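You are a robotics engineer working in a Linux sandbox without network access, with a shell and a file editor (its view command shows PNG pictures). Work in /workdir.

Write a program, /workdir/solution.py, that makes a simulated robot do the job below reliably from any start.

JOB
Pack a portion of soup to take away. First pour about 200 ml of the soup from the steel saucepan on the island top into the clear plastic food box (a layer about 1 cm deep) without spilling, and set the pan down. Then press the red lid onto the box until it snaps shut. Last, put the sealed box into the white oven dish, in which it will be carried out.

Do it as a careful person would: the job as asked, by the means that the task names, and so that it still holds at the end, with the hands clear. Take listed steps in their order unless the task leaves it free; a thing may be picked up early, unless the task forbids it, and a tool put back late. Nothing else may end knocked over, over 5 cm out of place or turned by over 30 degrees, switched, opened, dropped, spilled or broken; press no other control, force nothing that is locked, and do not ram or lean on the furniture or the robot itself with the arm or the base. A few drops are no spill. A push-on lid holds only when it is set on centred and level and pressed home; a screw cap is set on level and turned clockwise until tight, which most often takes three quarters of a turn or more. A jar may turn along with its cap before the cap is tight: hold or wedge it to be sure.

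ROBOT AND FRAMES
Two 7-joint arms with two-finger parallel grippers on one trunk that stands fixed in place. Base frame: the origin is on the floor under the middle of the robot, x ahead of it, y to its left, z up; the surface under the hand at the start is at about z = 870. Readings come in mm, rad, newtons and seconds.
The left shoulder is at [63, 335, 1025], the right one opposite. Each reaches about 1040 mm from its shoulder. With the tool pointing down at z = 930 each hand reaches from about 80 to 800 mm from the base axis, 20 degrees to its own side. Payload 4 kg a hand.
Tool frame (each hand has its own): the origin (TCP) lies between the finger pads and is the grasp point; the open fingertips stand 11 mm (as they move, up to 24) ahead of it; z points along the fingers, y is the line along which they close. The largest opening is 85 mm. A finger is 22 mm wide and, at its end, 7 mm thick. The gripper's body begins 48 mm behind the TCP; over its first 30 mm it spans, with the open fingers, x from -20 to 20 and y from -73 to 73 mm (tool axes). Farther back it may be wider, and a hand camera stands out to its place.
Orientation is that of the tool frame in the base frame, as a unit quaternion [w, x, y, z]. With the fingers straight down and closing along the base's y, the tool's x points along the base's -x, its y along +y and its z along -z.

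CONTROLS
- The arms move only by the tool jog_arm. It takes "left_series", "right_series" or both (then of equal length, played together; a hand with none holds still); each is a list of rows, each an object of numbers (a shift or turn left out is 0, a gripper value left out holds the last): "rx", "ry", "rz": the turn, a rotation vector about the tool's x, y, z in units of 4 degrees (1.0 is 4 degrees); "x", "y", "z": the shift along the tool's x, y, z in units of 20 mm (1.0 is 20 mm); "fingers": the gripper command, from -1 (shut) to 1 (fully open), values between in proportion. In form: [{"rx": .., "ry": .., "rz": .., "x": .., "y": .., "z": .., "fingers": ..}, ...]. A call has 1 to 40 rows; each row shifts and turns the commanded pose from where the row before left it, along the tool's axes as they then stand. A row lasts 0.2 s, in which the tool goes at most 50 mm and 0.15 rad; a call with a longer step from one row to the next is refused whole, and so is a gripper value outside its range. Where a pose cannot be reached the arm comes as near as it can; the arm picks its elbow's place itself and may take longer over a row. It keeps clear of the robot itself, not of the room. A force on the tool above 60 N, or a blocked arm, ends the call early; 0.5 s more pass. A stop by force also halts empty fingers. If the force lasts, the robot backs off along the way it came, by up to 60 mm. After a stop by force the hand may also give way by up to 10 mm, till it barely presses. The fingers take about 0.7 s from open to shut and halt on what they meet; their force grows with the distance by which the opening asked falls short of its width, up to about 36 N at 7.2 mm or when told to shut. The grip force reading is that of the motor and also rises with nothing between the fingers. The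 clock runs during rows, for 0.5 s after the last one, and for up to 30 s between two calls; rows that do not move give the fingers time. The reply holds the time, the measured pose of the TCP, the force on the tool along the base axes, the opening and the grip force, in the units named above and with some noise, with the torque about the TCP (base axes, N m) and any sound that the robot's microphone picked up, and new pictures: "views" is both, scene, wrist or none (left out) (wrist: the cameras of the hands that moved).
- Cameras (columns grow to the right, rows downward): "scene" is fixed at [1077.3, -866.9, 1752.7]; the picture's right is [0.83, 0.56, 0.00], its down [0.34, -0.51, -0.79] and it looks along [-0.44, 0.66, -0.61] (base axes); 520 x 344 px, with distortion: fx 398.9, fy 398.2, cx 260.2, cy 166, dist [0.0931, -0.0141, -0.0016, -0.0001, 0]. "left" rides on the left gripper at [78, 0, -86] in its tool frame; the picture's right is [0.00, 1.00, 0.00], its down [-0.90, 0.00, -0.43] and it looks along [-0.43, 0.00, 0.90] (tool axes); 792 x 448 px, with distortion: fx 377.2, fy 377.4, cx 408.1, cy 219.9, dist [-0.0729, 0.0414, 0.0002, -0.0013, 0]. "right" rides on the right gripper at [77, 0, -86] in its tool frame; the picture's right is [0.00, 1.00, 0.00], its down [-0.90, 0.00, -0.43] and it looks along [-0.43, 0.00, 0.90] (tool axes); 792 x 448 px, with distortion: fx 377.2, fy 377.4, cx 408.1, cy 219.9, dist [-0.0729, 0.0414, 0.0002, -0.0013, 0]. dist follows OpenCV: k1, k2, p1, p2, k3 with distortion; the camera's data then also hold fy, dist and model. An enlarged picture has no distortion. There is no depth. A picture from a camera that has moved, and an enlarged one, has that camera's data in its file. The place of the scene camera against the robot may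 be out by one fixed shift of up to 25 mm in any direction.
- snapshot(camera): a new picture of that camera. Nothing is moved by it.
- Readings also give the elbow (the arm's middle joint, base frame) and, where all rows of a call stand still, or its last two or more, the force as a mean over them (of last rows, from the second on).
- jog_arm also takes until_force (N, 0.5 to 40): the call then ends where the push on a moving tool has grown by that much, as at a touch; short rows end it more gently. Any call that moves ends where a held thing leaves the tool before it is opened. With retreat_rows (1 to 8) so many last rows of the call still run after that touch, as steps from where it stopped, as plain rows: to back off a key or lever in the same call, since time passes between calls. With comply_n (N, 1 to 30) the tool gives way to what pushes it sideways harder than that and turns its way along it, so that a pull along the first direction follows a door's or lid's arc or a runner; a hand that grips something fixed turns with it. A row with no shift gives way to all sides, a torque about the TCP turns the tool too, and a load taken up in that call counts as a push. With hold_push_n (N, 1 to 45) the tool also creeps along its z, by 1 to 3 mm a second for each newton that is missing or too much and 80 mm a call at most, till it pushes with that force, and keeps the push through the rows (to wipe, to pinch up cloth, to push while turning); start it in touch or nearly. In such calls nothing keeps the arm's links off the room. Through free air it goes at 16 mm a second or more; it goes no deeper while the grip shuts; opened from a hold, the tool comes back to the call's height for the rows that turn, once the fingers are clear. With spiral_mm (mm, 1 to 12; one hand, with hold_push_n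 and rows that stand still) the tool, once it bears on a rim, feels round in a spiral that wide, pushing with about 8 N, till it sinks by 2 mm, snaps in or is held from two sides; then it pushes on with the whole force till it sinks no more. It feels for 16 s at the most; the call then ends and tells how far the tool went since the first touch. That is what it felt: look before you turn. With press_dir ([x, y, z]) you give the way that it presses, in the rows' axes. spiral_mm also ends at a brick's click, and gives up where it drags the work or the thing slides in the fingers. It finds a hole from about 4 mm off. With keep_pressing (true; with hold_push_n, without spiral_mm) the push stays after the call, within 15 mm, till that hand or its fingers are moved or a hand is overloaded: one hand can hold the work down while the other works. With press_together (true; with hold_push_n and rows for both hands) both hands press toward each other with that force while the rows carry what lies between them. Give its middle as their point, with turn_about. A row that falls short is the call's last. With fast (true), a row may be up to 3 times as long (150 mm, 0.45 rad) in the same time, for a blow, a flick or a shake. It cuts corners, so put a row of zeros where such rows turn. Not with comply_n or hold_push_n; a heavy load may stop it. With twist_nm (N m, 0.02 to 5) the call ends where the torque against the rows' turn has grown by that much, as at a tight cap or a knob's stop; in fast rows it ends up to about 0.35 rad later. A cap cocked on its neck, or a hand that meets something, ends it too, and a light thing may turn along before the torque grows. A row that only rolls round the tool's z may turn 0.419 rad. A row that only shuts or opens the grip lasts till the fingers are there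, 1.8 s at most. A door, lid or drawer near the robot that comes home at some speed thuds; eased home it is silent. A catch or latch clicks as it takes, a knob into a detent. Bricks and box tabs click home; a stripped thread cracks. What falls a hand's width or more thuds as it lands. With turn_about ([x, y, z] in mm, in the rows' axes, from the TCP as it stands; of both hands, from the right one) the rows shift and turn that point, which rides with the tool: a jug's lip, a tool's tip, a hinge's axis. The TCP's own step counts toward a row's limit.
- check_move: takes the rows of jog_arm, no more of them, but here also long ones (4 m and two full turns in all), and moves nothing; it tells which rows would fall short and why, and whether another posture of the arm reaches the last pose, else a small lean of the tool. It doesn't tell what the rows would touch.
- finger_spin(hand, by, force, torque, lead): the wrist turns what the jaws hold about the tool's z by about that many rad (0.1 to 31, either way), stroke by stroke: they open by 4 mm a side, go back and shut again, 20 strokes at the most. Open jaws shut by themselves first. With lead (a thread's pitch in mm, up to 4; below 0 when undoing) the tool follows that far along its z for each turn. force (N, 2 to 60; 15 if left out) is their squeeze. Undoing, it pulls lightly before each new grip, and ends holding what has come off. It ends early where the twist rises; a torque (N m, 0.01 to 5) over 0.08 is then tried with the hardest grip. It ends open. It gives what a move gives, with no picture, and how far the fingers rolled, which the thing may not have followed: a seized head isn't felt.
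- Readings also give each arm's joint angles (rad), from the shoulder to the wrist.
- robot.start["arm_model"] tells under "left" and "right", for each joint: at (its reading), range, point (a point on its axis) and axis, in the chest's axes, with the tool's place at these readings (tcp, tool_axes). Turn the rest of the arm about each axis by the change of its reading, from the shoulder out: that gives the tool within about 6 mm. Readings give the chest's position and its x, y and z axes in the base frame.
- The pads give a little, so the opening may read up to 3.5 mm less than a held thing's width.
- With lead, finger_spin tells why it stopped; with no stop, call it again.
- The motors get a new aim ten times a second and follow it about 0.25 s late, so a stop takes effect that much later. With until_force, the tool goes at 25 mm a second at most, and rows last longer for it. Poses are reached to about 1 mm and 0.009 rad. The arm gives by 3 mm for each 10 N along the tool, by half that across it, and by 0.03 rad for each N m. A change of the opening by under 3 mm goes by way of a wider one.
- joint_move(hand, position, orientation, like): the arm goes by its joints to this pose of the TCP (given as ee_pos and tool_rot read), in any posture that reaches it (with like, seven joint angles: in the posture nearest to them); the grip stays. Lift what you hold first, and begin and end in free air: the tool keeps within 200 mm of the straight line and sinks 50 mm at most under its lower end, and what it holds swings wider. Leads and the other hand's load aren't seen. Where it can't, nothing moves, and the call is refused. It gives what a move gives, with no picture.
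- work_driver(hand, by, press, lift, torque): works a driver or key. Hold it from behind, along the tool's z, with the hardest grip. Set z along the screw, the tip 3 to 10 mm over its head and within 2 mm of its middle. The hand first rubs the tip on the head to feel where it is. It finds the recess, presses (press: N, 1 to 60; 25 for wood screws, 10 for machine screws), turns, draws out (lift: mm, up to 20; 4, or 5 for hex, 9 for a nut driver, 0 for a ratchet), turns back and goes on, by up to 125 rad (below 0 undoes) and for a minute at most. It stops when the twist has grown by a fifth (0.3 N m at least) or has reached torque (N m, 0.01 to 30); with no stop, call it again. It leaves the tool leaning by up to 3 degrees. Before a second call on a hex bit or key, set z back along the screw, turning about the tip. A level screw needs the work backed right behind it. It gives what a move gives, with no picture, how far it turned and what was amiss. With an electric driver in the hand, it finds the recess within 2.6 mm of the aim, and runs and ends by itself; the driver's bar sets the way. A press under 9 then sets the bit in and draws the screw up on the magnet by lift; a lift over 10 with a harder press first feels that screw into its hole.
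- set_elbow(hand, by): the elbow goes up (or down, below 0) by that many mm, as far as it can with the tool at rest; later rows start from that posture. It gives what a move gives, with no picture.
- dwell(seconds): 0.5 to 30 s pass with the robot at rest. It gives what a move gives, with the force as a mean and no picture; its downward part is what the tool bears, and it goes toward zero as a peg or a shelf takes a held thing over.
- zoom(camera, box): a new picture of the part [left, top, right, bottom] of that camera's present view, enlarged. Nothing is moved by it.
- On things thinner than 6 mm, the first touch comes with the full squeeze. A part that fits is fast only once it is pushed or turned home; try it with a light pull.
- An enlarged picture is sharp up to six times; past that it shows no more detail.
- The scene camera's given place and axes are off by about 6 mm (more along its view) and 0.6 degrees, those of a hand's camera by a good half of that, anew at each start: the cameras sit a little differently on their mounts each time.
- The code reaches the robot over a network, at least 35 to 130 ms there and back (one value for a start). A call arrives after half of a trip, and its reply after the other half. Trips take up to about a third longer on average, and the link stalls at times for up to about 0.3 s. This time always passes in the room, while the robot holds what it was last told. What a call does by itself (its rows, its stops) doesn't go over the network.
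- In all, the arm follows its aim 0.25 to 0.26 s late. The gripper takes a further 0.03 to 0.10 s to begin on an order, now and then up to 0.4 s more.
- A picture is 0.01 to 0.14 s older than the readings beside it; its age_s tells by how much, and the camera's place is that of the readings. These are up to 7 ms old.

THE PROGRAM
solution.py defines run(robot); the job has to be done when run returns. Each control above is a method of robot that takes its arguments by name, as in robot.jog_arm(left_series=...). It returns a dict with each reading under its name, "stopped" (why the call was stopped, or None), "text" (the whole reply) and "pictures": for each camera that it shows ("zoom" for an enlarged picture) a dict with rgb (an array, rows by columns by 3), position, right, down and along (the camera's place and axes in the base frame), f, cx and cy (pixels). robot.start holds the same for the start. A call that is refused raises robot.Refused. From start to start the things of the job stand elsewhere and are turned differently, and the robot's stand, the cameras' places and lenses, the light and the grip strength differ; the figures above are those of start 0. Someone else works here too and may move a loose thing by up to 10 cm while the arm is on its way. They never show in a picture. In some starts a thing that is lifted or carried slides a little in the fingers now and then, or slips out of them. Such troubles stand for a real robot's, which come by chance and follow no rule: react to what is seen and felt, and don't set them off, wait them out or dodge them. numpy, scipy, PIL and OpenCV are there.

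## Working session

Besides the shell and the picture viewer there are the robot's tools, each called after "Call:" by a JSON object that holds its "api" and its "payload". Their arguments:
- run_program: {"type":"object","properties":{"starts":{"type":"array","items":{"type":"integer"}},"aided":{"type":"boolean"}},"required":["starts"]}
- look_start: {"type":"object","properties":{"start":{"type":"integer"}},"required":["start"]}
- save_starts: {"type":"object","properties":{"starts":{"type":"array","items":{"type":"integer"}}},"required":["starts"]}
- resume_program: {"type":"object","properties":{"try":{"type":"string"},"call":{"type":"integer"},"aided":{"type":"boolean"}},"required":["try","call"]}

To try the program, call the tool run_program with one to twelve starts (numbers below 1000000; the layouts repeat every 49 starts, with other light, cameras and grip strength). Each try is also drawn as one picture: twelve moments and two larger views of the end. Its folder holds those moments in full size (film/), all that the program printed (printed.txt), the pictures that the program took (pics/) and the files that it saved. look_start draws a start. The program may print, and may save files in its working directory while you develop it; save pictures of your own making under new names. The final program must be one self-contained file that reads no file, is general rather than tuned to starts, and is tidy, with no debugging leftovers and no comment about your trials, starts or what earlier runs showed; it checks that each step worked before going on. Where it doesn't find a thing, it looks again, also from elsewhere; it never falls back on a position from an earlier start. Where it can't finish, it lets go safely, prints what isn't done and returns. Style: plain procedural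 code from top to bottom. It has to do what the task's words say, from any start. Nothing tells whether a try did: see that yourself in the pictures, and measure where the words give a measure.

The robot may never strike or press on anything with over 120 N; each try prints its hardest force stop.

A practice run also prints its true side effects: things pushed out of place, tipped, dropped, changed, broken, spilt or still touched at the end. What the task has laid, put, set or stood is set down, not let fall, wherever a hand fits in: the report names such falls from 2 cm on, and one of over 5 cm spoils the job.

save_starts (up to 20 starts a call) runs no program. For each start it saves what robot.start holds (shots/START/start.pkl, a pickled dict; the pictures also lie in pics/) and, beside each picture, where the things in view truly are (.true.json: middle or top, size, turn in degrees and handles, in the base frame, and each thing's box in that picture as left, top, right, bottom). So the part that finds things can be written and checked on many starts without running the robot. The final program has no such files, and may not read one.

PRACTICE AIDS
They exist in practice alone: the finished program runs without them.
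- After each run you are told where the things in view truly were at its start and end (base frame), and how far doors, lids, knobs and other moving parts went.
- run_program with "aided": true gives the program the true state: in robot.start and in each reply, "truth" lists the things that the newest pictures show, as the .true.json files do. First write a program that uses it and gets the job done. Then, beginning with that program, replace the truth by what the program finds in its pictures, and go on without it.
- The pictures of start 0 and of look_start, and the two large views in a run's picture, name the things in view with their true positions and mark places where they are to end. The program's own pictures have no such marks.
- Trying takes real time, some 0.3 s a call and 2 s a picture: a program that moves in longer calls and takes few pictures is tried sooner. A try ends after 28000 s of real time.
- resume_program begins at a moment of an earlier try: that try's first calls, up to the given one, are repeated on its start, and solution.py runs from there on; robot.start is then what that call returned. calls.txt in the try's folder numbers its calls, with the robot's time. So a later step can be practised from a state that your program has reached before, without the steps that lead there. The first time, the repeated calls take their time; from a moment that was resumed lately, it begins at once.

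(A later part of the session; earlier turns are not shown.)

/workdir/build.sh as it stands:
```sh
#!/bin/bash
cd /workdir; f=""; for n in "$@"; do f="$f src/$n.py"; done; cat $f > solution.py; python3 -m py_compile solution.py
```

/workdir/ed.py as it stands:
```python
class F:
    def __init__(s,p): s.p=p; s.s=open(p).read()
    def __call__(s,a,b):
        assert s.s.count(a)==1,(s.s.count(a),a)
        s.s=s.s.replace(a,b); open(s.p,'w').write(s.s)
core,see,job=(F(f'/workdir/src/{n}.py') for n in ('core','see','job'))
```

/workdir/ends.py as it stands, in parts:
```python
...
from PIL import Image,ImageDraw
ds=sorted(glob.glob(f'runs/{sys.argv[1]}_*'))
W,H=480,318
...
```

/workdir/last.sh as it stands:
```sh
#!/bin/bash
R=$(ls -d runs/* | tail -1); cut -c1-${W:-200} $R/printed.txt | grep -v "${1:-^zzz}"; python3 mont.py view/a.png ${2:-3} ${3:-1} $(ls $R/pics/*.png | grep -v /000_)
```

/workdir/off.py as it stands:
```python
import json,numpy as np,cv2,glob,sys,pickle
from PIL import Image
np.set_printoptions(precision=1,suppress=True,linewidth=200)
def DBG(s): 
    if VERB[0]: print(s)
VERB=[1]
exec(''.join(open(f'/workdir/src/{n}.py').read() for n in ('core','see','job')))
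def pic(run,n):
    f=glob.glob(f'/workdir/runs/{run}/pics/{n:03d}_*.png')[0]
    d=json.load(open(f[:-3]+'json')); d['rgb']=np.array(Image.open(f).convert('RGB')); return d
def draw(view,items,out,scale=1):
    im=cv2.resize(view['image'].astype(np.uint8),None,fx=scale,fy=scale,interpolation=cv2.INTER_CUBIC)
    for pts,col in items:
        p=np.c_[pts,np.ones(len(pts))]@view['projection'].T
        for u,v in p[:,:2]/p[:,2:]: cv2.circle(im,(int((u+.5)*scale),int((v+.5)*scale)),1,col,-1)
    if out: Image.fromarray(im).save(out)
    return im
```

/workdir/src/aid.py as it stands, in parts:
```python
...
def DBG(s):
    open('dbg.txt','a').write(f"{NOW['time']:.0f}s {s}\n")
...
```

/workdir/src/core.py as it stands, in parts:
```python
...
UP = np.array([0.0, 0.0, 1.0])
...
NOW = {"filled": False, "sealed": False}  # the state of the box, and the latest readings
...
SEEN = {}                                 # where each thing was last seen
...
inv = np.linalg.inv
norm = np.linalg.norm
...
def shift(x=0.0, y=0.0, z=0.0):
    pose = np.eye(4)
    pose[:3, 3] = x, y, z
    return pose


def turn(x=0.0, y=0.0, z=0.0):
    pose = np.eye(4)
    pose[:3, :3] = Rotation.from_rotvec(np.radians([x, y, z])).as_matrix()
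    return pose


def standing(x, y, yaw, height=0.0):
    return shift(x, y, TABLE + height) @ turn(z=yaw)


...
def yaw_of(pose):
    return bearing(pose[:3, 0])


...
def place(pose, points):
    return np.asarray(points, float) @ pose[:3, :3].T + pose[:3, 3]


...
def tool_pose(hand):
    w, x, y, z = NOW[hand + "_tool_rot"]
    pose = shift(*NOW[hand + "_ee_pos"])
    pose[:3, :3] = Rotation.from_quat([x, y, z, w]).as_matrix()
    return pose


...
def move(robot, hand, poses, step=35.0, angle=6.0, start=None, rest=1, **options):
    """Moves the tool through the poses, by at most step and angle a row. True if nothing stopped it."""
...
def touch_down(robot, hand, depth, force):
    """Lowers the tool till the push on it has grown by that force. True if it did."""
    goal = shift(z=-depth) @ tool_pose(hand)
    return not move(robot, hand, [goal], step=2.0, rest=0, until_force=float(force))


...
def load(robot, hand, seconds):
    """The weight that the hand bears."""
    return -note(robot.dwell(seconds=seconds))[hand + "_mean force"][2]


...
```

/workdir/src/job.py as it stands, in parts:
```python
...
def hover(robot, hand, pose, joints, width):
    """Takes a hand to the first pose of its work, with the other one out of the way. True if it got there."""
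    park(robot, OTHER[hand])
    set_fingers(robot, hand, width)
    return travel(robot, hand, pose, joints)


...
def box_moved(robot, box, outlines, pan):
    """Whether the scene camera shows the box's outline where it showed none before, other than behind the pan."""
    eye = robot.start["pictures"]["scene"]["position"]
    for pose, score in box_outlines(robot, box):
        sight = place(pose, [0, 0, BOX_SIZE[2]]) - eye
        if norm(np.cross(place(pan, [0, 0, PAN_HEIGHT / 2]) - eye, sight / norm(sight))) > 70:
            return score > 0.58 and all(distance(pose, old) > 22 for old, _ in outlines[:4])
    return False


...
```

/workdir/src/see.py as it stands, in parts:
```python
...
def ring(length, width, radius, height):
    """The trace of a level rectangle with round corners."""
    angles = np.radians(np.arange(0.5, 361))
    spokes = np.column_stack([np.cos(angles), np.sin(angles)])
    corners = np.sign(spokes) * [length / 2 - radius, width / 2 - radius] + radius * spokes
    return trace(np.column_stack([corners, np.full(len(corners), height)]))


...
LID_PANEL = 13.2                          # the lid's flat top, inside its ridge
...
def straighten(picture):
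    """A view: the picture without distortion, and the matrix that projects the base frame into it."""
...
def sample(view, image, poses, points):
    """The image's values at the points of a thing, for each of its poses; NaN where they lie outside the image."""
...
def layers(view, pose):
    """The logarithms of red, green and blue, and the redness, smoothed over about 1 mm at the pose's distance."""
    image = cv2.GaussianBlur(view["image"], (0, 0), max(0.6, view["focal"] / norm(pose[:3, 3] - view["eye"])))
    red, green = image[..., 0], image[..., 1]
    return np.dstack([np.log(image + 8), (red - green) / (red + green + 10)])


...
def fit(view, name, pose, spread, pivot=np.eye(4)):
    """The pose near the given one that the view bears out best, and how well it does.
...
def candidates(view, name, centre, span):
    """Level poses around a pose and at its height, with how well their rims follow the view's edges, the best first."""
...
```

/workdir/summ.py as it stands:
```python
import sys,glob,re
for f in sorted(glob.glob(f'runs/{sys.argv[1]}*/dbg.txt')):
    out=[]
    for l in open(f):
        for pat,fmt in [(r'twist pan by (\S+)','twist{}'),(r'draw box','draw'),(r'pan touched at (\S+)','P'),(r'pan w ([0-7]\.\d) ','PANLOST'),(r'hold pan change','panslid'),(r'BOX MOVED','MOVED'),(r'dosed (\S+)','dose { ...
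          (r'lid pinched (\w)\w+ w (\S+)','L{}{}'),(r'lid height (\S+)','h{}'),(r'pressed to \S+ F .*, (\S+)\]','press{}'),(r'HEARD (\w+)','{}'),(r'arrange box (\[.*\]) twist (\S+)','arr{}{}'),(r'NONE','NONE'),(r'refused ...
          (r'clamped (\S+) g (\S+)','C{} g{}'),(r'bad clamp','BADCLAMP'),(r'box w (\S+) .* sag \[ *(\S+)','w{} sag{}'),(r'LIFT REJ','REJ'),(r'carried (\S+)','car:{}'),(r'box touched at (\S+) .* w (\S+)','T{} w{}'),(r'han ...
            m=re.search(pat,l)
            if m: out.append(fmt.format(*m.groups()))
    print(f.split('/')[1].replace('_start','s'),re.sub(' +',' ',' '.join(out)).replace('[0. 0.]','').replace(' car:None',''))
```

View /workdir/view/a.png

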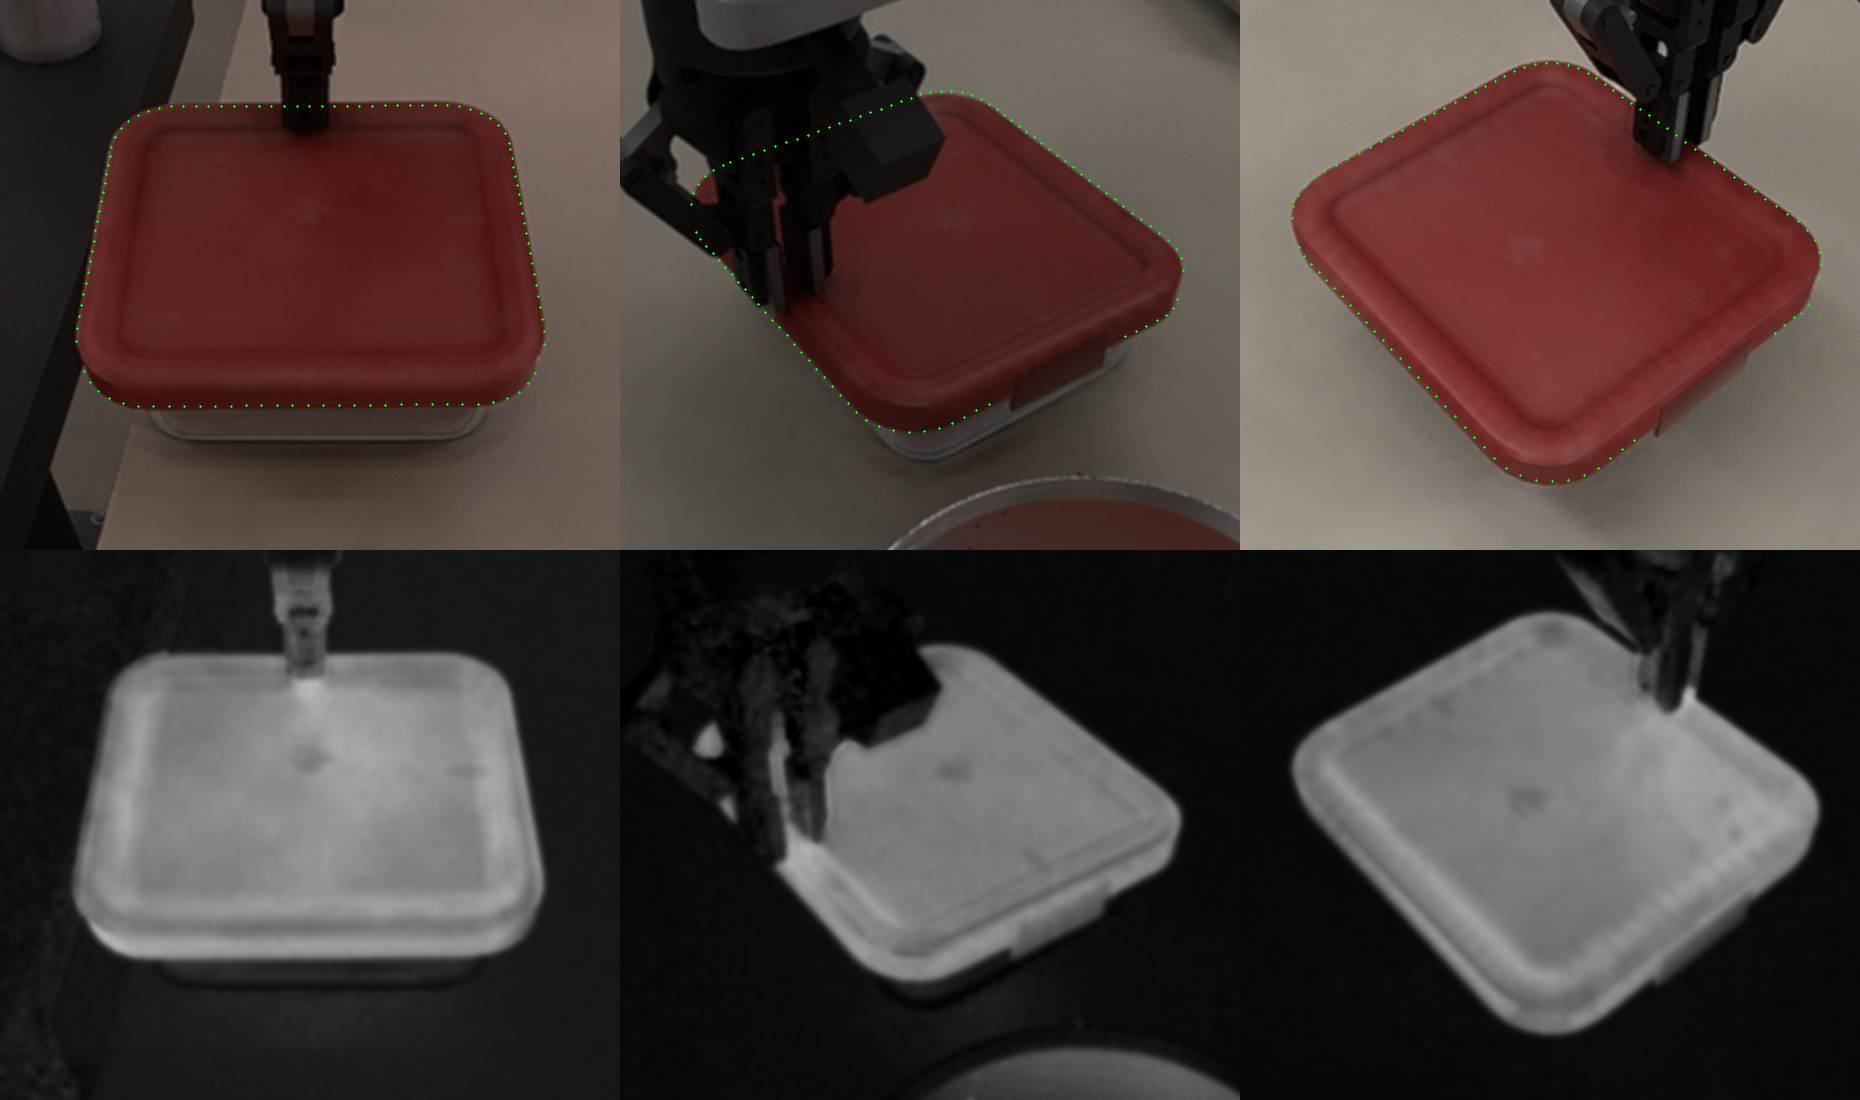

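```bash
cd /workdir; python3 - <<'EOF'
from ed import *
job("[5, 5, 0.3, 0.8, 2, 2], shift(0, 76, LID_PANEL))","[5, 5, 0.3, 1.5, 2, 2], shift(0, 76, LID_PANEL))")
EOF
cat > depth.py <<'EOF'
exec(open('/workdir/off.py').read())
import re,os
from scipy.optimize import minimize
VERB[0]=0; NOW['filled']=True
ims=[]
for d in sorted(glob.glob(f'runs/{sys.argv[1]}_*')):
    run=d[5:]; best=None
    sc=json.load(open(d+'/pics/000_scene.json'))['position']
    for f in sorted(glob.glob(d+'/pics/*_zoom.json')):
        if norm(np.subtract(json.load(open(f))['position'],sc))>5: best=int(os.path.basename(f)[:3]); break
    if best is None: continue
    v=straighten(pic(run,best)); c=v['eye']+v['along']*(v['eye'][2]-920)/-v['along'][2]
    cs=[p for p,s in candidates(v,'box',standing(*c[:2],0),250) if norm(p[:2,3]-c[:2])<70][:4]
    b,q=max((fit(v,'box',standing(*c[:2],yaw_of(p)+k),[5,5,0,0,0,3]) for p in cs for k in (0,90)),key=lambda x:x[1])
    im=layers(v,b); eye=place(inv(b),v['eye'])
    # the soup's own outline: bottom in front, surface behind; its depth is the only shape parameter
    def lines(h):
        p,n=ring(152.5,132.5,16,0).swapaxes(0,1); front=((eye-p)*n).sum(1,keepdims=True)>0.13*eye[2]
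        return np.stack([p+UP*2.5+(~front)*h*(UP+0.13*n),n],1)
    def cost(x):
        P=(shift(*v['along']*x[3])@b@shift(x[0],x[1]))[None]; L=lines(x[2]); n=L[:,1]
        r=sample(v,im,P,np.vstack([L[:,0]-1.2*n,L[:,0]+1.2*n]))[0,:,3].reshape(2,-1)
        return -np.nanmean(np.sqrt(np.clip(r[0]-r[1],0,1)+.01))+2e-5*x[3]**2
    r=differential_evolution(cost,[(-5,5),(-5,5),(3,20),(-12,12)],seed=0,tol=1e-4)
    ml=re.findall(r'about (\d+) ml',open(d+'/printed.txt').read())
    print(run,f'layer {r.x[2]:.1f} mm  (q {q:.2f}, dist {norm(eye):.0f}, dz {r.x[3]:.0f})',ml)
    o=draw(v,[(place(shift(*v['along']*r.x[3])@b@shift(*r.x[:2]),lines(r.x[2])[:,0]),(0,255,0))],None,2)
    u=v['projection']@(b@shift(z=25))[:,3]; u=(u[:2]/u[2]*2).astype(int); ims.append(cv2.getRectSubPix(o,(480,400),tuple(map(float,u))))
while len(ims)%4: ims.append(ims[0]*0)
Image.fromarray(np.vstack([np.hstack(ims[i:i+4]) for i in range(0,len(ims),4)])).save('view/a.png')
EOF
export MALLOC_TRIM_THRESHOLD_=1000000000 MALLOC_MMAP_THRESHOLD_=1000000000 OMP_NUM_THREADS=1 OPENBLAS_NUM_THREADS=1; python3 depth.py 055; python3 depth.py 056
```

```text
055_start100 layer 20.0 mm  (q 0.14, dist 461, dz 9) []
055_start101 layer 12.5 mm  (q 0.12, dist 465, dz 3) []
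055_start102 layer 20.0 mm  (q 0.17, dist 464, dz 11) []
055_start104 layer 17.9 mm  (q 0.17, dist 462, dz 12) []
055_start105 layer 20.0 mm  (q 0.21, dist 465, dz 11) []
055_start106 layer 6.4 mm  (q 0.12, dist 550, dz -12) []
055_start109 layer 20.0 mm  (q 0.07, dist 540, dz -4) []
055_start110 layer 20.0 mm  (q 0.02, dist 551, dz -1) []
055_start115 layer 20.0 mm  (q 0.10, dist 461, dz -1) []
055_start116 layer 18.5 mm  (q 0.23, dist 463, dz 5) []
055_start117 layer 7.9 mm  (q 0.15, dist 550, dz -12) []
055_start147 layer 19.9 mm  (q 0.21, dist 466, dz 8) []
056_start100 layer 20.0 mm  (q 0.15, dist 460, dz 8) ['201']
056_start114 layer 13.7 mm  (q 0.09, dist 460, dz -2) ['202']
056_start117 layer 8.8 mm  (q 0.13, dist 541, dz -12) ['196']
056_start118 layer 13.7 mm  (q 0.08, dist 464, dz 2) ['207']
056_start119 layer 18.0 mm  (q 0.14, dist 467, dz 6) ['206']
056_start120 layer 20.0 mm  (q 0.20, dist 469, dz 10) ['195']
056_start123 layer 19.1 mm  (q 0.18, dist 465, dz 3) ['187']
056_start126 layer 7.1 mm  (q 0.10, dist 548, dz -12) ['194']
056_start130 layer 11.7 mm  (q 0.02, dist 596, dz -1) ['199']
056_start133 layer 20.0 mm  (q 0.18, dist 467, dz 9) ['212']
056_start136 layer 7.2 mm  (q 0.11, dist 549, dz -6) ['215']
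056_start143 layer 6.3 mm  (q 0.04, dist 466, dz -1) ['210']
```

View /workdir/view/a.png

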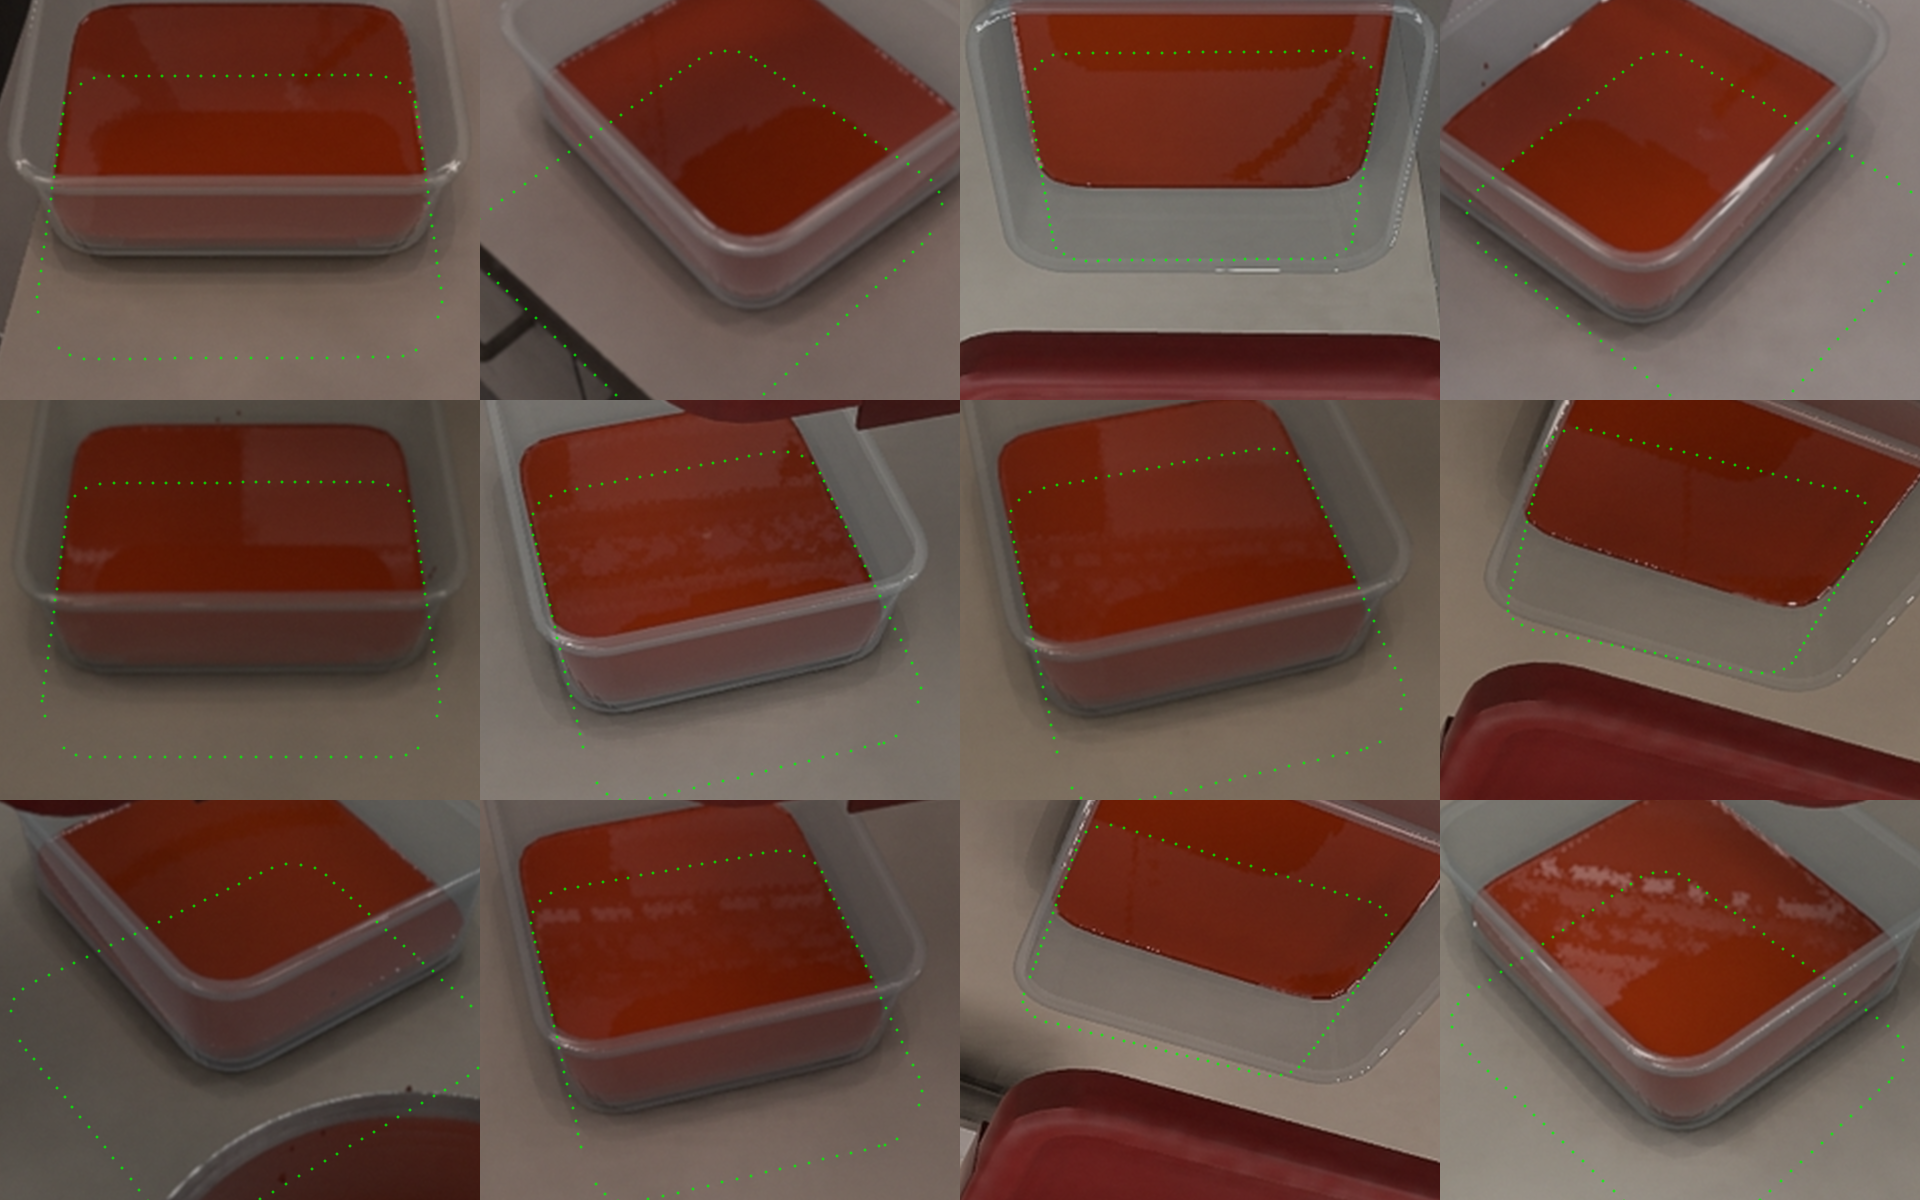

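```bash
cd /workdir; python3 - <<'EOF'
s=open('depth.py').read()
s=s.replace("if norm(p[:2,3]-c[:2])<70][:4]","if norm(p[:2,3]-c[:2])<130][:6]").replace("fit(v,'box',standing(*c[:2],yaw_of(p)+k),[5,5,0,0,0,3]) for p in cs for k in (0,90)","fit(v,'box',p@turn(z=k),[7,7,0,0,0,3]) for p in cs for k in (0,90)")
open('depth.py','w').write(s)
EOF
export MALLOC_TRIM_THRESHOLD_=1000000000 MALLOC_MMAP_THRESHOLD_=1000000000 OMP_NUM_THREADS=1 OPENBLAS_NUM_THREADS=1; python3 depth.py 055; python3 depth.py 056
```

```text
055_start100 layer 10.3 mm  (q 0.47, dist 498, dz -8) []
055_start101 layer 14.0 mm  (q 0.40, dist 500, dz -12) []
055_start102 layer 8.1 mm  (q 0.40, dist 501, dz -11) []
055_start104 layer 9.1 mm  (q 0.48, dist 494, dz -3) []
055_start105 layer 7.4 mm  (q 0.44, dist 491, dz -12) []
055_start106 layer 10.2 mm  (q 0.41, dist 501, dz -3) []
055_start109 layer 11.7 mm  (q 0.35, dist 501, dz -1) []
055_start110 layer 11.7 mm  (q 0.36, dist 499, dz -2) []
055_start115 layer 13.0 mm  (q 0.43, dist 501, dz -12) []
055_start116 layer 8.3 mm  (q 0.41, dist 497, dz -12) []
055_start117 layer 11.4 mm  (q 0.48, dist 497, dz -6) []
055_start147 layer 9.6 mm  (q 0.45, dist 498, dz -10) []
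056_start100 layer 11.4 mm  (q 0.47, dist 498, dz -7) ['201']
056_start114 layer 12.3 mm  (q 0.35, dist 496, dz -3) ['202']
056_start117 layer 10.6 mm  (q 0.48, dist 498, dz -9) ['196']
056_start118 layer 10.7 mm  (q 0.36, dist 495, dz 1) ['207']
056_start119 layer 9.4 mm  (q 0.43, dist 498, dz -8) ['206']
056_start120 layer 7.7 mm  (q 0.41, dist 499, dz -12) ['195']
056_start123 layer 9.9 mm  (q 0.44, dist 495, dz -12) ['187']
056_start126 layer 14.3 mm  (q 0.42, dist 499, dz 11) ['194']
056_start130 layer 11.3 mm  (q 0.28, dist 651, dz -2) ['199']
056_start133 layer 8.5 mm  (q 0.38, dist 498, dz -11) ['212']
056_start136 layer 14.2 mm  (q 0.42, dist 496, dz 12) ['215']
056_start143 layer 13.2 mm  (q 0.37, dist 496, dz -1) ['210']
```

View /workdir/view/a.png

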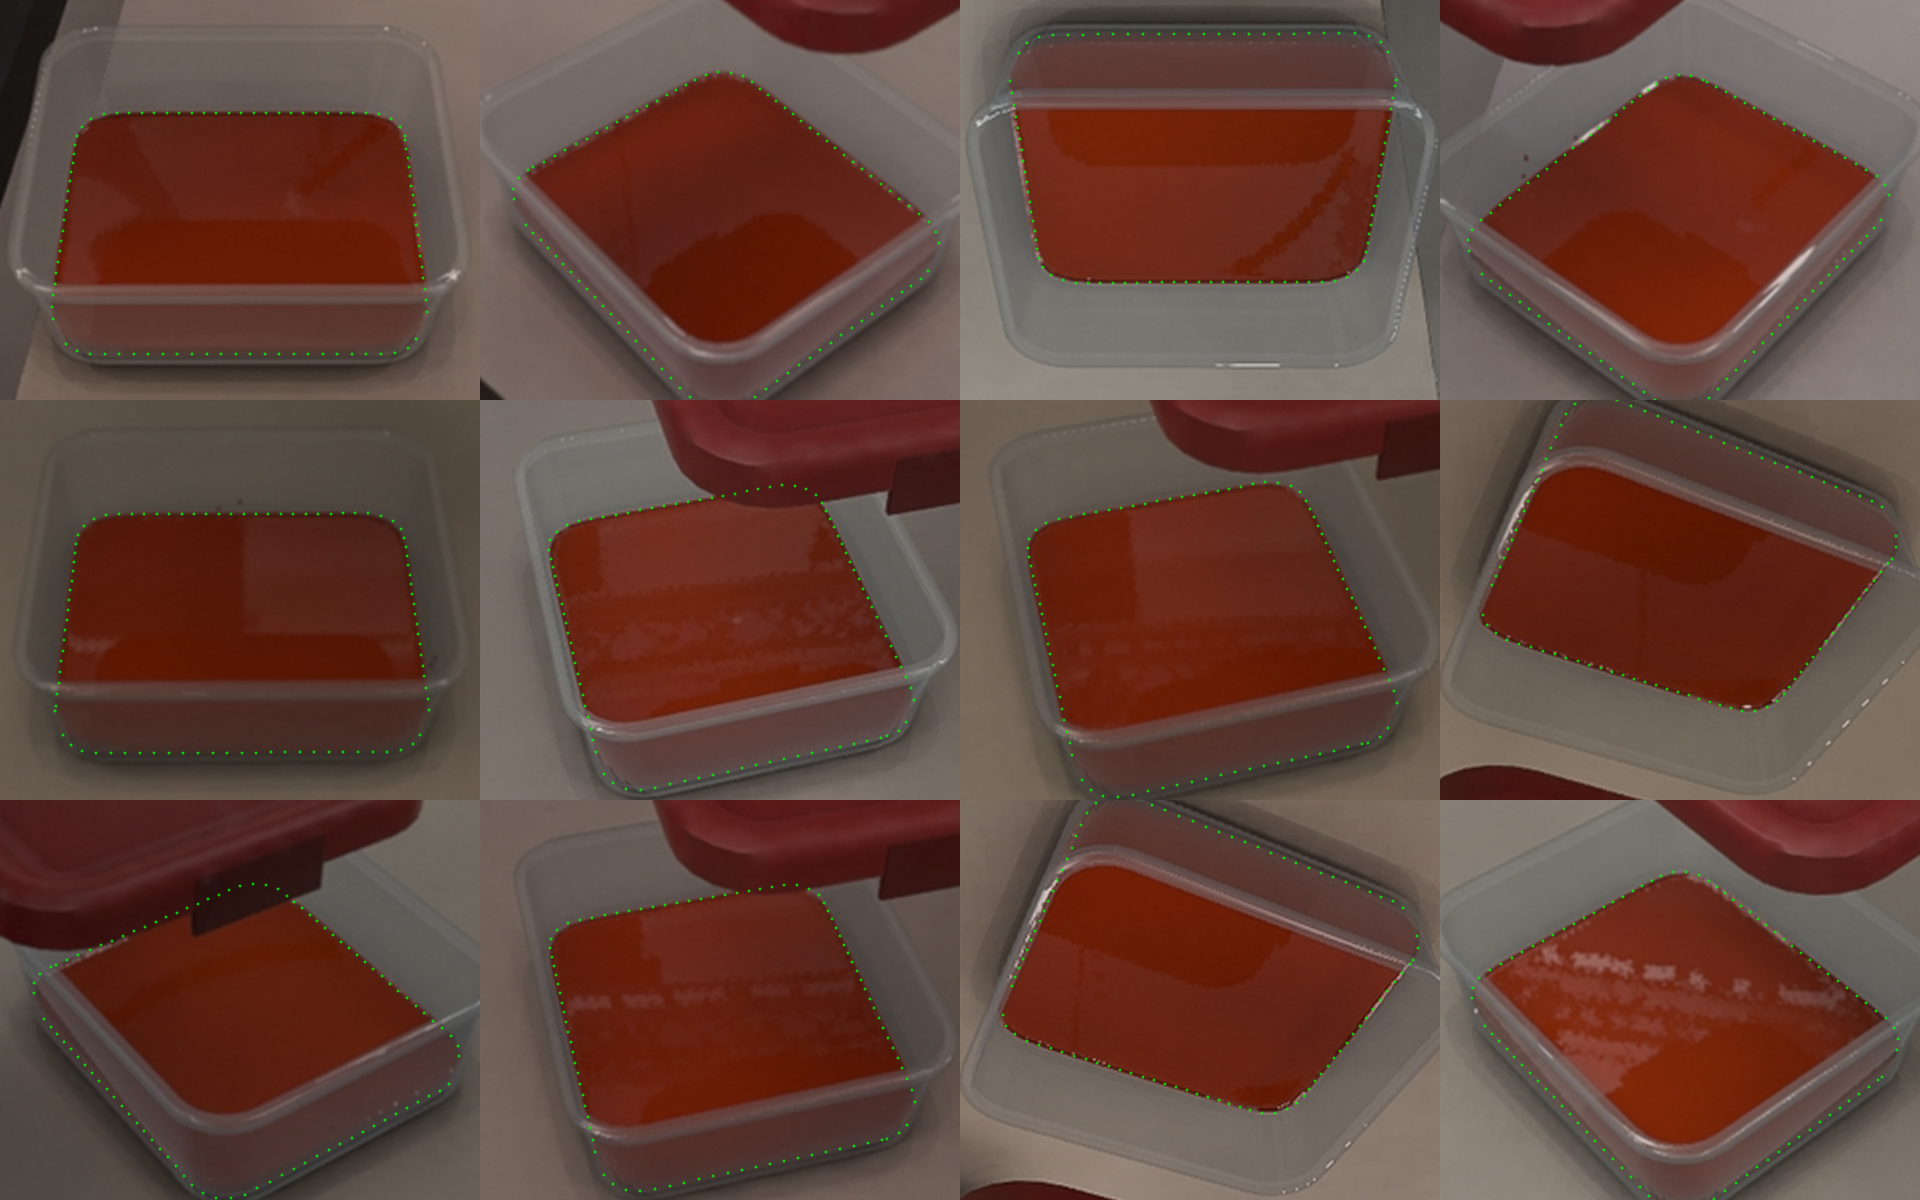

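```bash
cd /workdir; cat > /tmp/t.py <<'EOF'
import glob,pickle,numpy as np
for d in sorted(glob.glob('runs/05*')+glob.glob('runs/04[048]*')):
    last={}; out=[]
    for f in sorted(glob.glob(d+'/log*.pkl'))[:80]:
        L=pickle.load(open(f,'rb'))
        for n,t in L['truth'].items():
            if 'centre' not in t: continue
            c=np.array(t['centre'])
            if n in last and np.linalg.norm((c-last[n])[:2])>15 and (n not in('saucepan','food box','lid') or L['tag'].startswith('measure')):
                out.append(f"{n} {np.linalg.norm((c-last[n])[:2]):.0f}mm @{L['now']['time']:.0f}s [{L['tag']}]")
            last[n]=c
    if out: print(d[5:],[o for o in out if not (o.startswith('lid') and 'measure box' in o)])
EOF
python3 /tmp/t.py | grep -v '\[\]$'
```

```text
040_start4 ['saucepan 356mm @368s [measure box]', 'saucepan 239mm @1082s [measure box]']
048_start45 ['food box 24mm @291s [measure box]']
```

```bash
cd /workdir; ls shots/21 shots/21/pics | head -20; cat > /tmp/t.py <<'EOF'
import glob,pickle,json,numpy as np
for d in sorted(glob.glob('runs/05*')+glob.glob('runs/04[048]*')):
    s=int(d.split('start')[1])%49
    last={}; out=[]
    for f in glob.glob(f'shots/{s}/pics/*.true.json'):
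        j=json.load(open(f)); j=j if isinstance(j,list) else j.get('things',j)
        for t in j:
            if 'centre' in t: last[t['name']]=np.array(t['centre'])
    for f in sorted(glob.glob(d+'/log*.pkl'))[:80]:
        L=pickle.load(open(f,'rb'))
        for n,t in L['truth'].items():
            if 'centre' not in t: continue
            c=np.array(t['centre'])
            if n in last and np.linalg.norm((c-last[n])[:2])>15 and (n not in('saucepan','food box','lid') or L['now']['time']<45):
                out.append(f"{n} {np.linalg.norm((c-last[n])[:2]):.0f}mm @{L['now']['time']:.0f}s [{L['tag']}]")
            last[n]=c
    if out: print(d[5:],out)
EOF
python3 /tmp/t.py; grep -l "BOX MOVED" runs/*/dbg.txt runs/*/printed.txt; grep -c "NONE" runs/05*/dbg.txt | grep -v ":0"
```

```text
shots/21:
pics
start.pkl

shots/21/pics:
000_left.json
000_left.png
000_left.true.json
000_right.json
000_right.png
000_right.true.json
000_scene.json
000_scene.png
000_scene.true.json
```

```bash
cd /workdir; head -c 700 shots/21/pics/000_scene.true.json; echo; grep -E "found|slid|draw|measure " runs/051_start21/dbg.txt | cut -c1-140 | head -20; grep -E "found box|draw" runs/052_start21/dbg.txt runs/054_start21/dbg.txt runs/056_start119/dbg.txt | cut -c1-140; cat > /tmp/t.py <<'EOF'
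import glob,pickle,json,numpy as np
for f in sorted(glob.glob('runs/051_start21/log*.pkl'))[:8]:
    L=pickle.load(open(f,'rb')); print(L['now']['time'],L['tag'],{n:t.get('centre') for n,t in L['truth'].items()})
EOF
python3 /tmp/t.py
```

```text
{"time_s": 0.0, "things": [{"name": "saucepan", "centre": [570.0, -653.0, 919.0], "size": [344.0, 178.0, 97.0], "yaw": -154.0, "tilt": 0, "foot_top_z": [870.0, 967.0], "handles": [[471.0, -701.0, 955.0]], "box": [125, 265, 274, 347]}, {"name": "food box", "centre": [741.0, -214.0, 900.0], "size": [177.0, 157.0, 61.0], "yaw": -180.0, "tilt": 0, "foot_top_z": [870.0, 931.0], "box": [308, 173, 384, 243]}, {"name": "oven dish", "centre": [726.0, 125.0, 900.0], "size": [350.0, 220.0, 60.0], "yaw": 83.0, "tilt": 0, "foot_top_z": [870.0, 930.0], "handles": [[705.0, -41.0, 926.0], [747.0, 290.0, 926.0]], "box": [337, 90, 437, 175]}, {"name": "lid", "centre": [440.0, 270.0, 883.0], "size": [185.0, 16
16s found pan [ 647.4 -612.2  870. ] 28 #2 err [ 4.5  2.7 -0.5] rot [0.  0.  1.6]
25s found box [ 740.5 -208.7  870. ] 1 #4 err [-0.5  5.3  0. ] rot [0.  0.  0.5]
34s found lid [444.  273.8 875.6] 0 #6 err [3.5 3.8 0.8] rot [0.4 1.5 0.3]
47s found dish [729.5 129.1 870. ] 83 #9 err [ 4.5 -3.   0. ] rot [0.  0.  0.2]
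47s draw box [-120.    0.]
47s slide box right grasp 3
60s   measure box #10 err [-5.4 -0.1  0. ] rot [0.  0.  0.5]
74s slid w 0.2 F [0.0, 0.5, -0.1] None
83s found pan [ 647.2 -611.6  870. ] 27 #11 err [ 4.6  3.4 -0.5] rot [0.  0.  1.5]
100s found box [ 793.3 -169.4  870. ] 0 #15 err [-0.7  5.6  0. ] rot [0.  0.  0.5]
107s found lid [443.8 274.1 875.3] 0 #16 err [3.3 4.1 0.5] rot [0.9 1.3 0.2]
112s found dish [729.8 129.7 870. ] 83 #17 err [ 5.1 -3.2  0. ] rot [0.  0.  0.1]
112s draw box [-220.    0.]
runs/052_start21/dbg.txt:25s found box [ 740.6 -209.   870. ] 0 #4 err [-0.4  5.   0. ] rot [0.  0.  0.5]
runs/052_start21/dbg.txt:46s draw box [-120.    0.]
runs/052_start21/dbg.txt:88s found box [ 614.3 -210.   870. ] 1 #12 err [-0.7  5.   0. ] rot [0.  0.  0.5]
runs/052_start21/dbg.txt:132s found box [ 612.1 -211.3  870. ] 0 #18 err [-2.9  3.7  0. ] rot [0.  0.  0.4]
runs/052_start21/dbg.txt:238s found box [ 614.5 -210.5  870. ] 0 #27 err [-0.5  4.5  0. ] rot [0.  0.  0.4]
runs/054_start21/dbg.txt:25s found box [ 740.6 -209.   870. ] 1 #4 err [-0.4  5.   0. ] rot [0.  0.  0.5]
runs/054_start21/dbg.txt:47s draw box [-120.    0.]
runs/054_start21/dbg.txt:87s found box [ 614.  -208.5  870. ] 1 #12 err [0.  4.5 0. ] rot [0.  0.  0.1]
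runs/054_start21/dbg.txt:195s found box [ 613.4 -208.1  870. ] 1 #21 err [-0.5  4.9  0. ] rot [0.  0.  0.1]
runs/056_start119/dbg.txt:26s found box [ 744.3 -212.6  870. ] 0 #4 err [3.3 1.4 0. ] rot [0.  0.  0.4]
runs/056_start119/dbg.txt:43s draw box [-120.    0.]
runs/056_start119/dbg.txt:85s found box [ 623.4 -212.8  870. ] 1 #11 err [3.4 2.1 0. ] rot [ 0.   0.  -0.2]
runs/056_start119/dbg.txt:213s found box [ 623.6 -213.   870. ] 1 #20 err [3.6 1.9 0. ] rot [ 0.   0.  -0.1]
runs/056_start119/dbg.txt:256s found box [ 623.3 -212.7  870. ] 1 #25 err [3.3 2.3 0. ] rot [ 0.   0.  -0.1]
11.3 pick pan {'saucepan': [570.0, -653.0, 919.0], 'food box': [741.0, -214.0, 900.0], 'oven dish': [726.0, 125.0, 900.0]}
16.2 pick pan {'saucepan': [570.0, -653.0, 919.0], 'food box': [741.0, -214.0, 900.0], 'oven dish': [726.0, 125.0, 900.0]}
20.3 pick box {'saucepan': [570.0, -653.0, 919.0], 'food box': [741.0, -214.0, 900.0], 'oven dish': [726.0, 125.0, 900.0]}
25.0 pick box {'saucepan': [570.0, -653.0, 919.0], 'food box': [741.0, -214.0, 900.0], 'oven dish': [726.0, 125.0, 900.0]}
29.2 pick lid {'saucepan': [570.0, -653.0, 919.0], 'food box': [741.0, -214.0, 900.0], 'oven dish': [726.0, 125.0, 900.0]}
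33.5 pick lid {'saucepan': [570.0, -653.0, 919.0], 'food box': [741.0, -214.0, 900.0], 'oven dish': [726.0, 125.0, 900.0], 'lid': [440.0, 270.0, 883.0]}
36.9 pick dish {'saucepan': [570.0, -653.0, 919.0], 'food box': [741.0, -214.0, 900.0], 'oven dish': [726.0, 125.0, 900.0], 'lid': [440.0, 270.0, 883.0]}
42.5 pick dish {'saucepan': [570.0, -653.0, 919.0], 'food box': [741.0, -214.0, 900.0], 'oven dish': [726.0, 125.0, 900.0], 'lid': [440.0, 270.0, 883.0], 'grey place mat': [813.0, 657.0, 871.0]}
```

```bash
cd /workdir; grep -n -B12 -A8 "pressed to" runs/051_start26/dbg.txt | cut -c1-160 | head -60; grep -E "PANLOST|pan w|hold pan|pan low" runs/056_start100/dbg.txt runs/056_start117/dbg.txt | cut -c1-220
```

```text
65-192s     measured lid q 0.83
66-192s   measure lid #20 err [-0.5 -1.5 -0.9] rot [ 0.6  0.4 -0.4]
67-198s pinch at -0.5
68-199s lid pinched True w 11.7 None
69-210s   view right az 0 station (45, 460) cost 0.00
70-210s     measured box q 0.45
71-210s   measure box #21 err [3.2 2.4 0. ] rot [ 0.   0.  -0.2]
72-214s     held lid q 0.73
73-214s    hold lid change [ 3.1  0.8 -3.2] [ 2.4 -0.6  2.3] #22 err [ 1.8  1.5 -3.9] rot [6.8 6.4 2.1]
74-221s lid height 54.7 tcp 961.4
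75-237s press from 965.1
76-244s HEARD snap
77:244s pressed to 961.6 F [0.5, -0.1, 0.0]
78-250s   view left az 0 station (80, 400) cost 0.00
79-250s     cand lid s 0.62 q 0.57 [480.1  14.9 874.7]
80-250s     cand lid s 0.62 q 0.58 [518.9   0.1 874.6]
81-250s     cand lid s 0.49 q 0.42 [487.9   5.  879.6]
82-250s     cand lid s 0.88 q 0.83 [493.   13.1 922.3]
83-250s found lid [493.   13.1 922.3] 158 #23 err [-0.4  0.8  1.8] rot [ 0.2  0.2 -0.5]
84-260s   view left az 0 station (65, 400) cost 0.15
85-260s     cand dish s 0.87 q 0.43 [911.5 284.8 870. ]
runs/056_start100/dbg.txt:42s   pan w 0.0 g 16.8 of 12.9 F [0.5, 0.0, -1.0] stopped in row 16 (right hand): the held thing left the tool; the commanded pose is now the measured one
runs/056_start100/dbg.txt:76s   pan w 21.7 g 11.4 of 17.5 F [-0.7, -0.4, -12.9] None
runs/056_start100/dbg.txt:81s   pan w 21.7 g 11.7 of 17.5 F [1.2, 1.9, -12.2] None
runs/056_start100/dbg.txt:90s   pan w 21.7 g 12.2 of 17.5 F [0.4, 0.2, -11.6] None
runs/056_start100/dbg.txt:134s   pan w 21.7 g 12.1 of 17.5 F [0.7, 1.1, -10.1] None
runs/056_start100/dbg.txt:150s   pan w 21.7 g 12.3 of 17.5 F [0.3, -0.4, -10.5] None
runs/056_start100/dbg.txt:159s pan low, load 3.1; down 923.1 [-1.1, -0.8, -3.7]
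runs/056_start117/dbg.txt:48s   pan w 20.9 g 32.6 of 24.4 F [-0.9, 2.0, -6.0] None
runs/056_start117/dbg.txt:48s    hold pan change [ -4.5  -2.6 -23.1] [0.  6.8 0.2] #8 err [-7.7 -2.2  7.6] rot [-0.5  2.7  0.9]
runs/056_start117/dbg.txt:55s pan low, load 6.3; down 947.9 [-1.2, 0.5, -4.5]
runs/056_start117/dbg.txt:97s   pan w 20.5 g 23.6 of 24.0 F [-0.4, -0.2, -12.3] None
runs/056_start117/dbg.txt:101s   pan w 20.5 g 23.5 of 24.0 F [0.6, -0.3, -11.8] None
runs/056_start117/dbg.txt:106s   pan w 20.5 g 23.8 of 24.0 F [-0.2, 0.4, -12.0] None
runs/056_start117/dbg.txt:148s   pan w 20.5 g 24.3 of 24.0 F [-0.7, -0.1, -9.8] None
runs/056_start117/dbg.txt:162s   pan w 20.5 g 23.7 of 24.0 F [-0.1, -0.2, -10.0] None
runs/056_start117/dbg.txt:172s pan low, load 10.1; down 925.8 [0.4, 0.4, -6.0]
```

```bash
cd /workdir; python3 - <<'EOF'
from ed import *
job("if move(robot, hand, [shift(z=30) @ grasp], step=20):","if move(robot, hand, [shift(z=30) @ grasp], step=5, until_force=10.0):")
job('''    move(robot, hand, [shift(z=14) @ grasp], step=20)
    if not touch_down(robot, hand, 28, 2) or tool_pose(hand)[2, 3] > grasp[2, 3] + 6:
''','''    free = move(robot, hand, [shift(z=14) @ grasp], step=5, until_force=10.0)
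    if not (free and touch_down(robot, hand, 28, 2)) or tool_pose(hand)[2, 3] > grasp[2, 3] + 6:
''')
job('''    if hover(robot, hand, shift(z=130) @ pose, found[2], 0) and move(robot, hand, [shift(z=25) @ pose]):
        if touch_down(robot, hand, 38, 2):
''','''    if hover(robot, hand, shift(z=130) @ pose, found[2], 0):
        if move(robot, hand, [shift(z=45) @ pose]) and touch_down(robot, hand, 58, 2):
''')
EOF
cat > src/inj.py <<'EOF'
def _inject():
    global find,carry_box
    f0,c0=find,carry_box; done=[]
    def find(robot,name):
        p=f0(robot,name)
        if name=='dish' and NOW['sealed'] and not done:
            r=np.random.default_rng(int(abs(robot.start['left_ee_pos'][0])*10))
            d=turn(z=r.uniform(60,300))[:3,0]*r.uniform(45,100)
            p=SEEN['dish']=shift(*d)@p; DBG(f"INJECT {d}")
        return p
    def carry_box(*a):
        done.append(1); return c0(*a)
_inject()
EOF
sed -i "s/(r'BOX MOVED','MOVED')/(r'BOX MOVED','MOVED'),(r'INJECT (.*)','INJ{}')/" summ.py
grep -h "pan touched" runs/05[246]*/dbg.txt | awk '{print $5}' | sort -n | tr '\n' ' '; echo; grep -h "pinch at" runs/05[246]*/dbg.txt | awk '{print $4}' | sort -n | tr '\n' ' '
./build.sh core see job aid inj
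```

```text
-0.3 -0.2 -0.1 -0.1 -0.1 -0.1 -0.1 -0.1 -0.1 0.0 0.0 0.0 0.0 0.0 0.0 0.0 0.0 0.0 0.0 0.1 0.1 0.1 0.1 0.1 0.1 0.1 0.1 0.2 0.2 0.2 0.2 0.2 0.2 0.2 0.3 0.3 0.3 0.4 0.4 0.5 
-15.0 -15.0 -14.8 -14.5 -14.4 -14.4 -14.2 -14.2 -14.1 -14.1 -14.1 -14.1 -13.9 -13.9 -13.8 -13.8 -13.7 -13.6 -13.6 -13.5 -13.4 -13.4 -13.4 -13.4 -13.2 -13.1 -13.0 -12.9 -12.3 -6.4 -5.2 -5.0 -4.8 -4.8 -4.7 -4.5 -4.4 -4.1 -4.0 -3.9 -3.9 -3.9 -3.5 -3.4 -3.1 -3.0 -2.9 -2.8 -2.7 -2.7 -2.6 -2.5 -2.5 -2.4 -2.3 -2.2 -2.2 -2.2 -2.2 -2.2 -2.1 -2.1 -2.1 -2.0 -2.0 -2.0 -2.0 -1.9 -1.9 -1.9 -1.8 -1.8 -1.8 -1.7 -1.7 -1.7 -1.6 -1.5 -1.4 -1.4 -1.3 -1.3 -1.3 -1.2 -0.9 -0.9 -0.9 -0.8 -0.8 -0.8 -0.8 -0.7 -0.7 -0.6 -0.3 -0.2 3.9 4.7 
```

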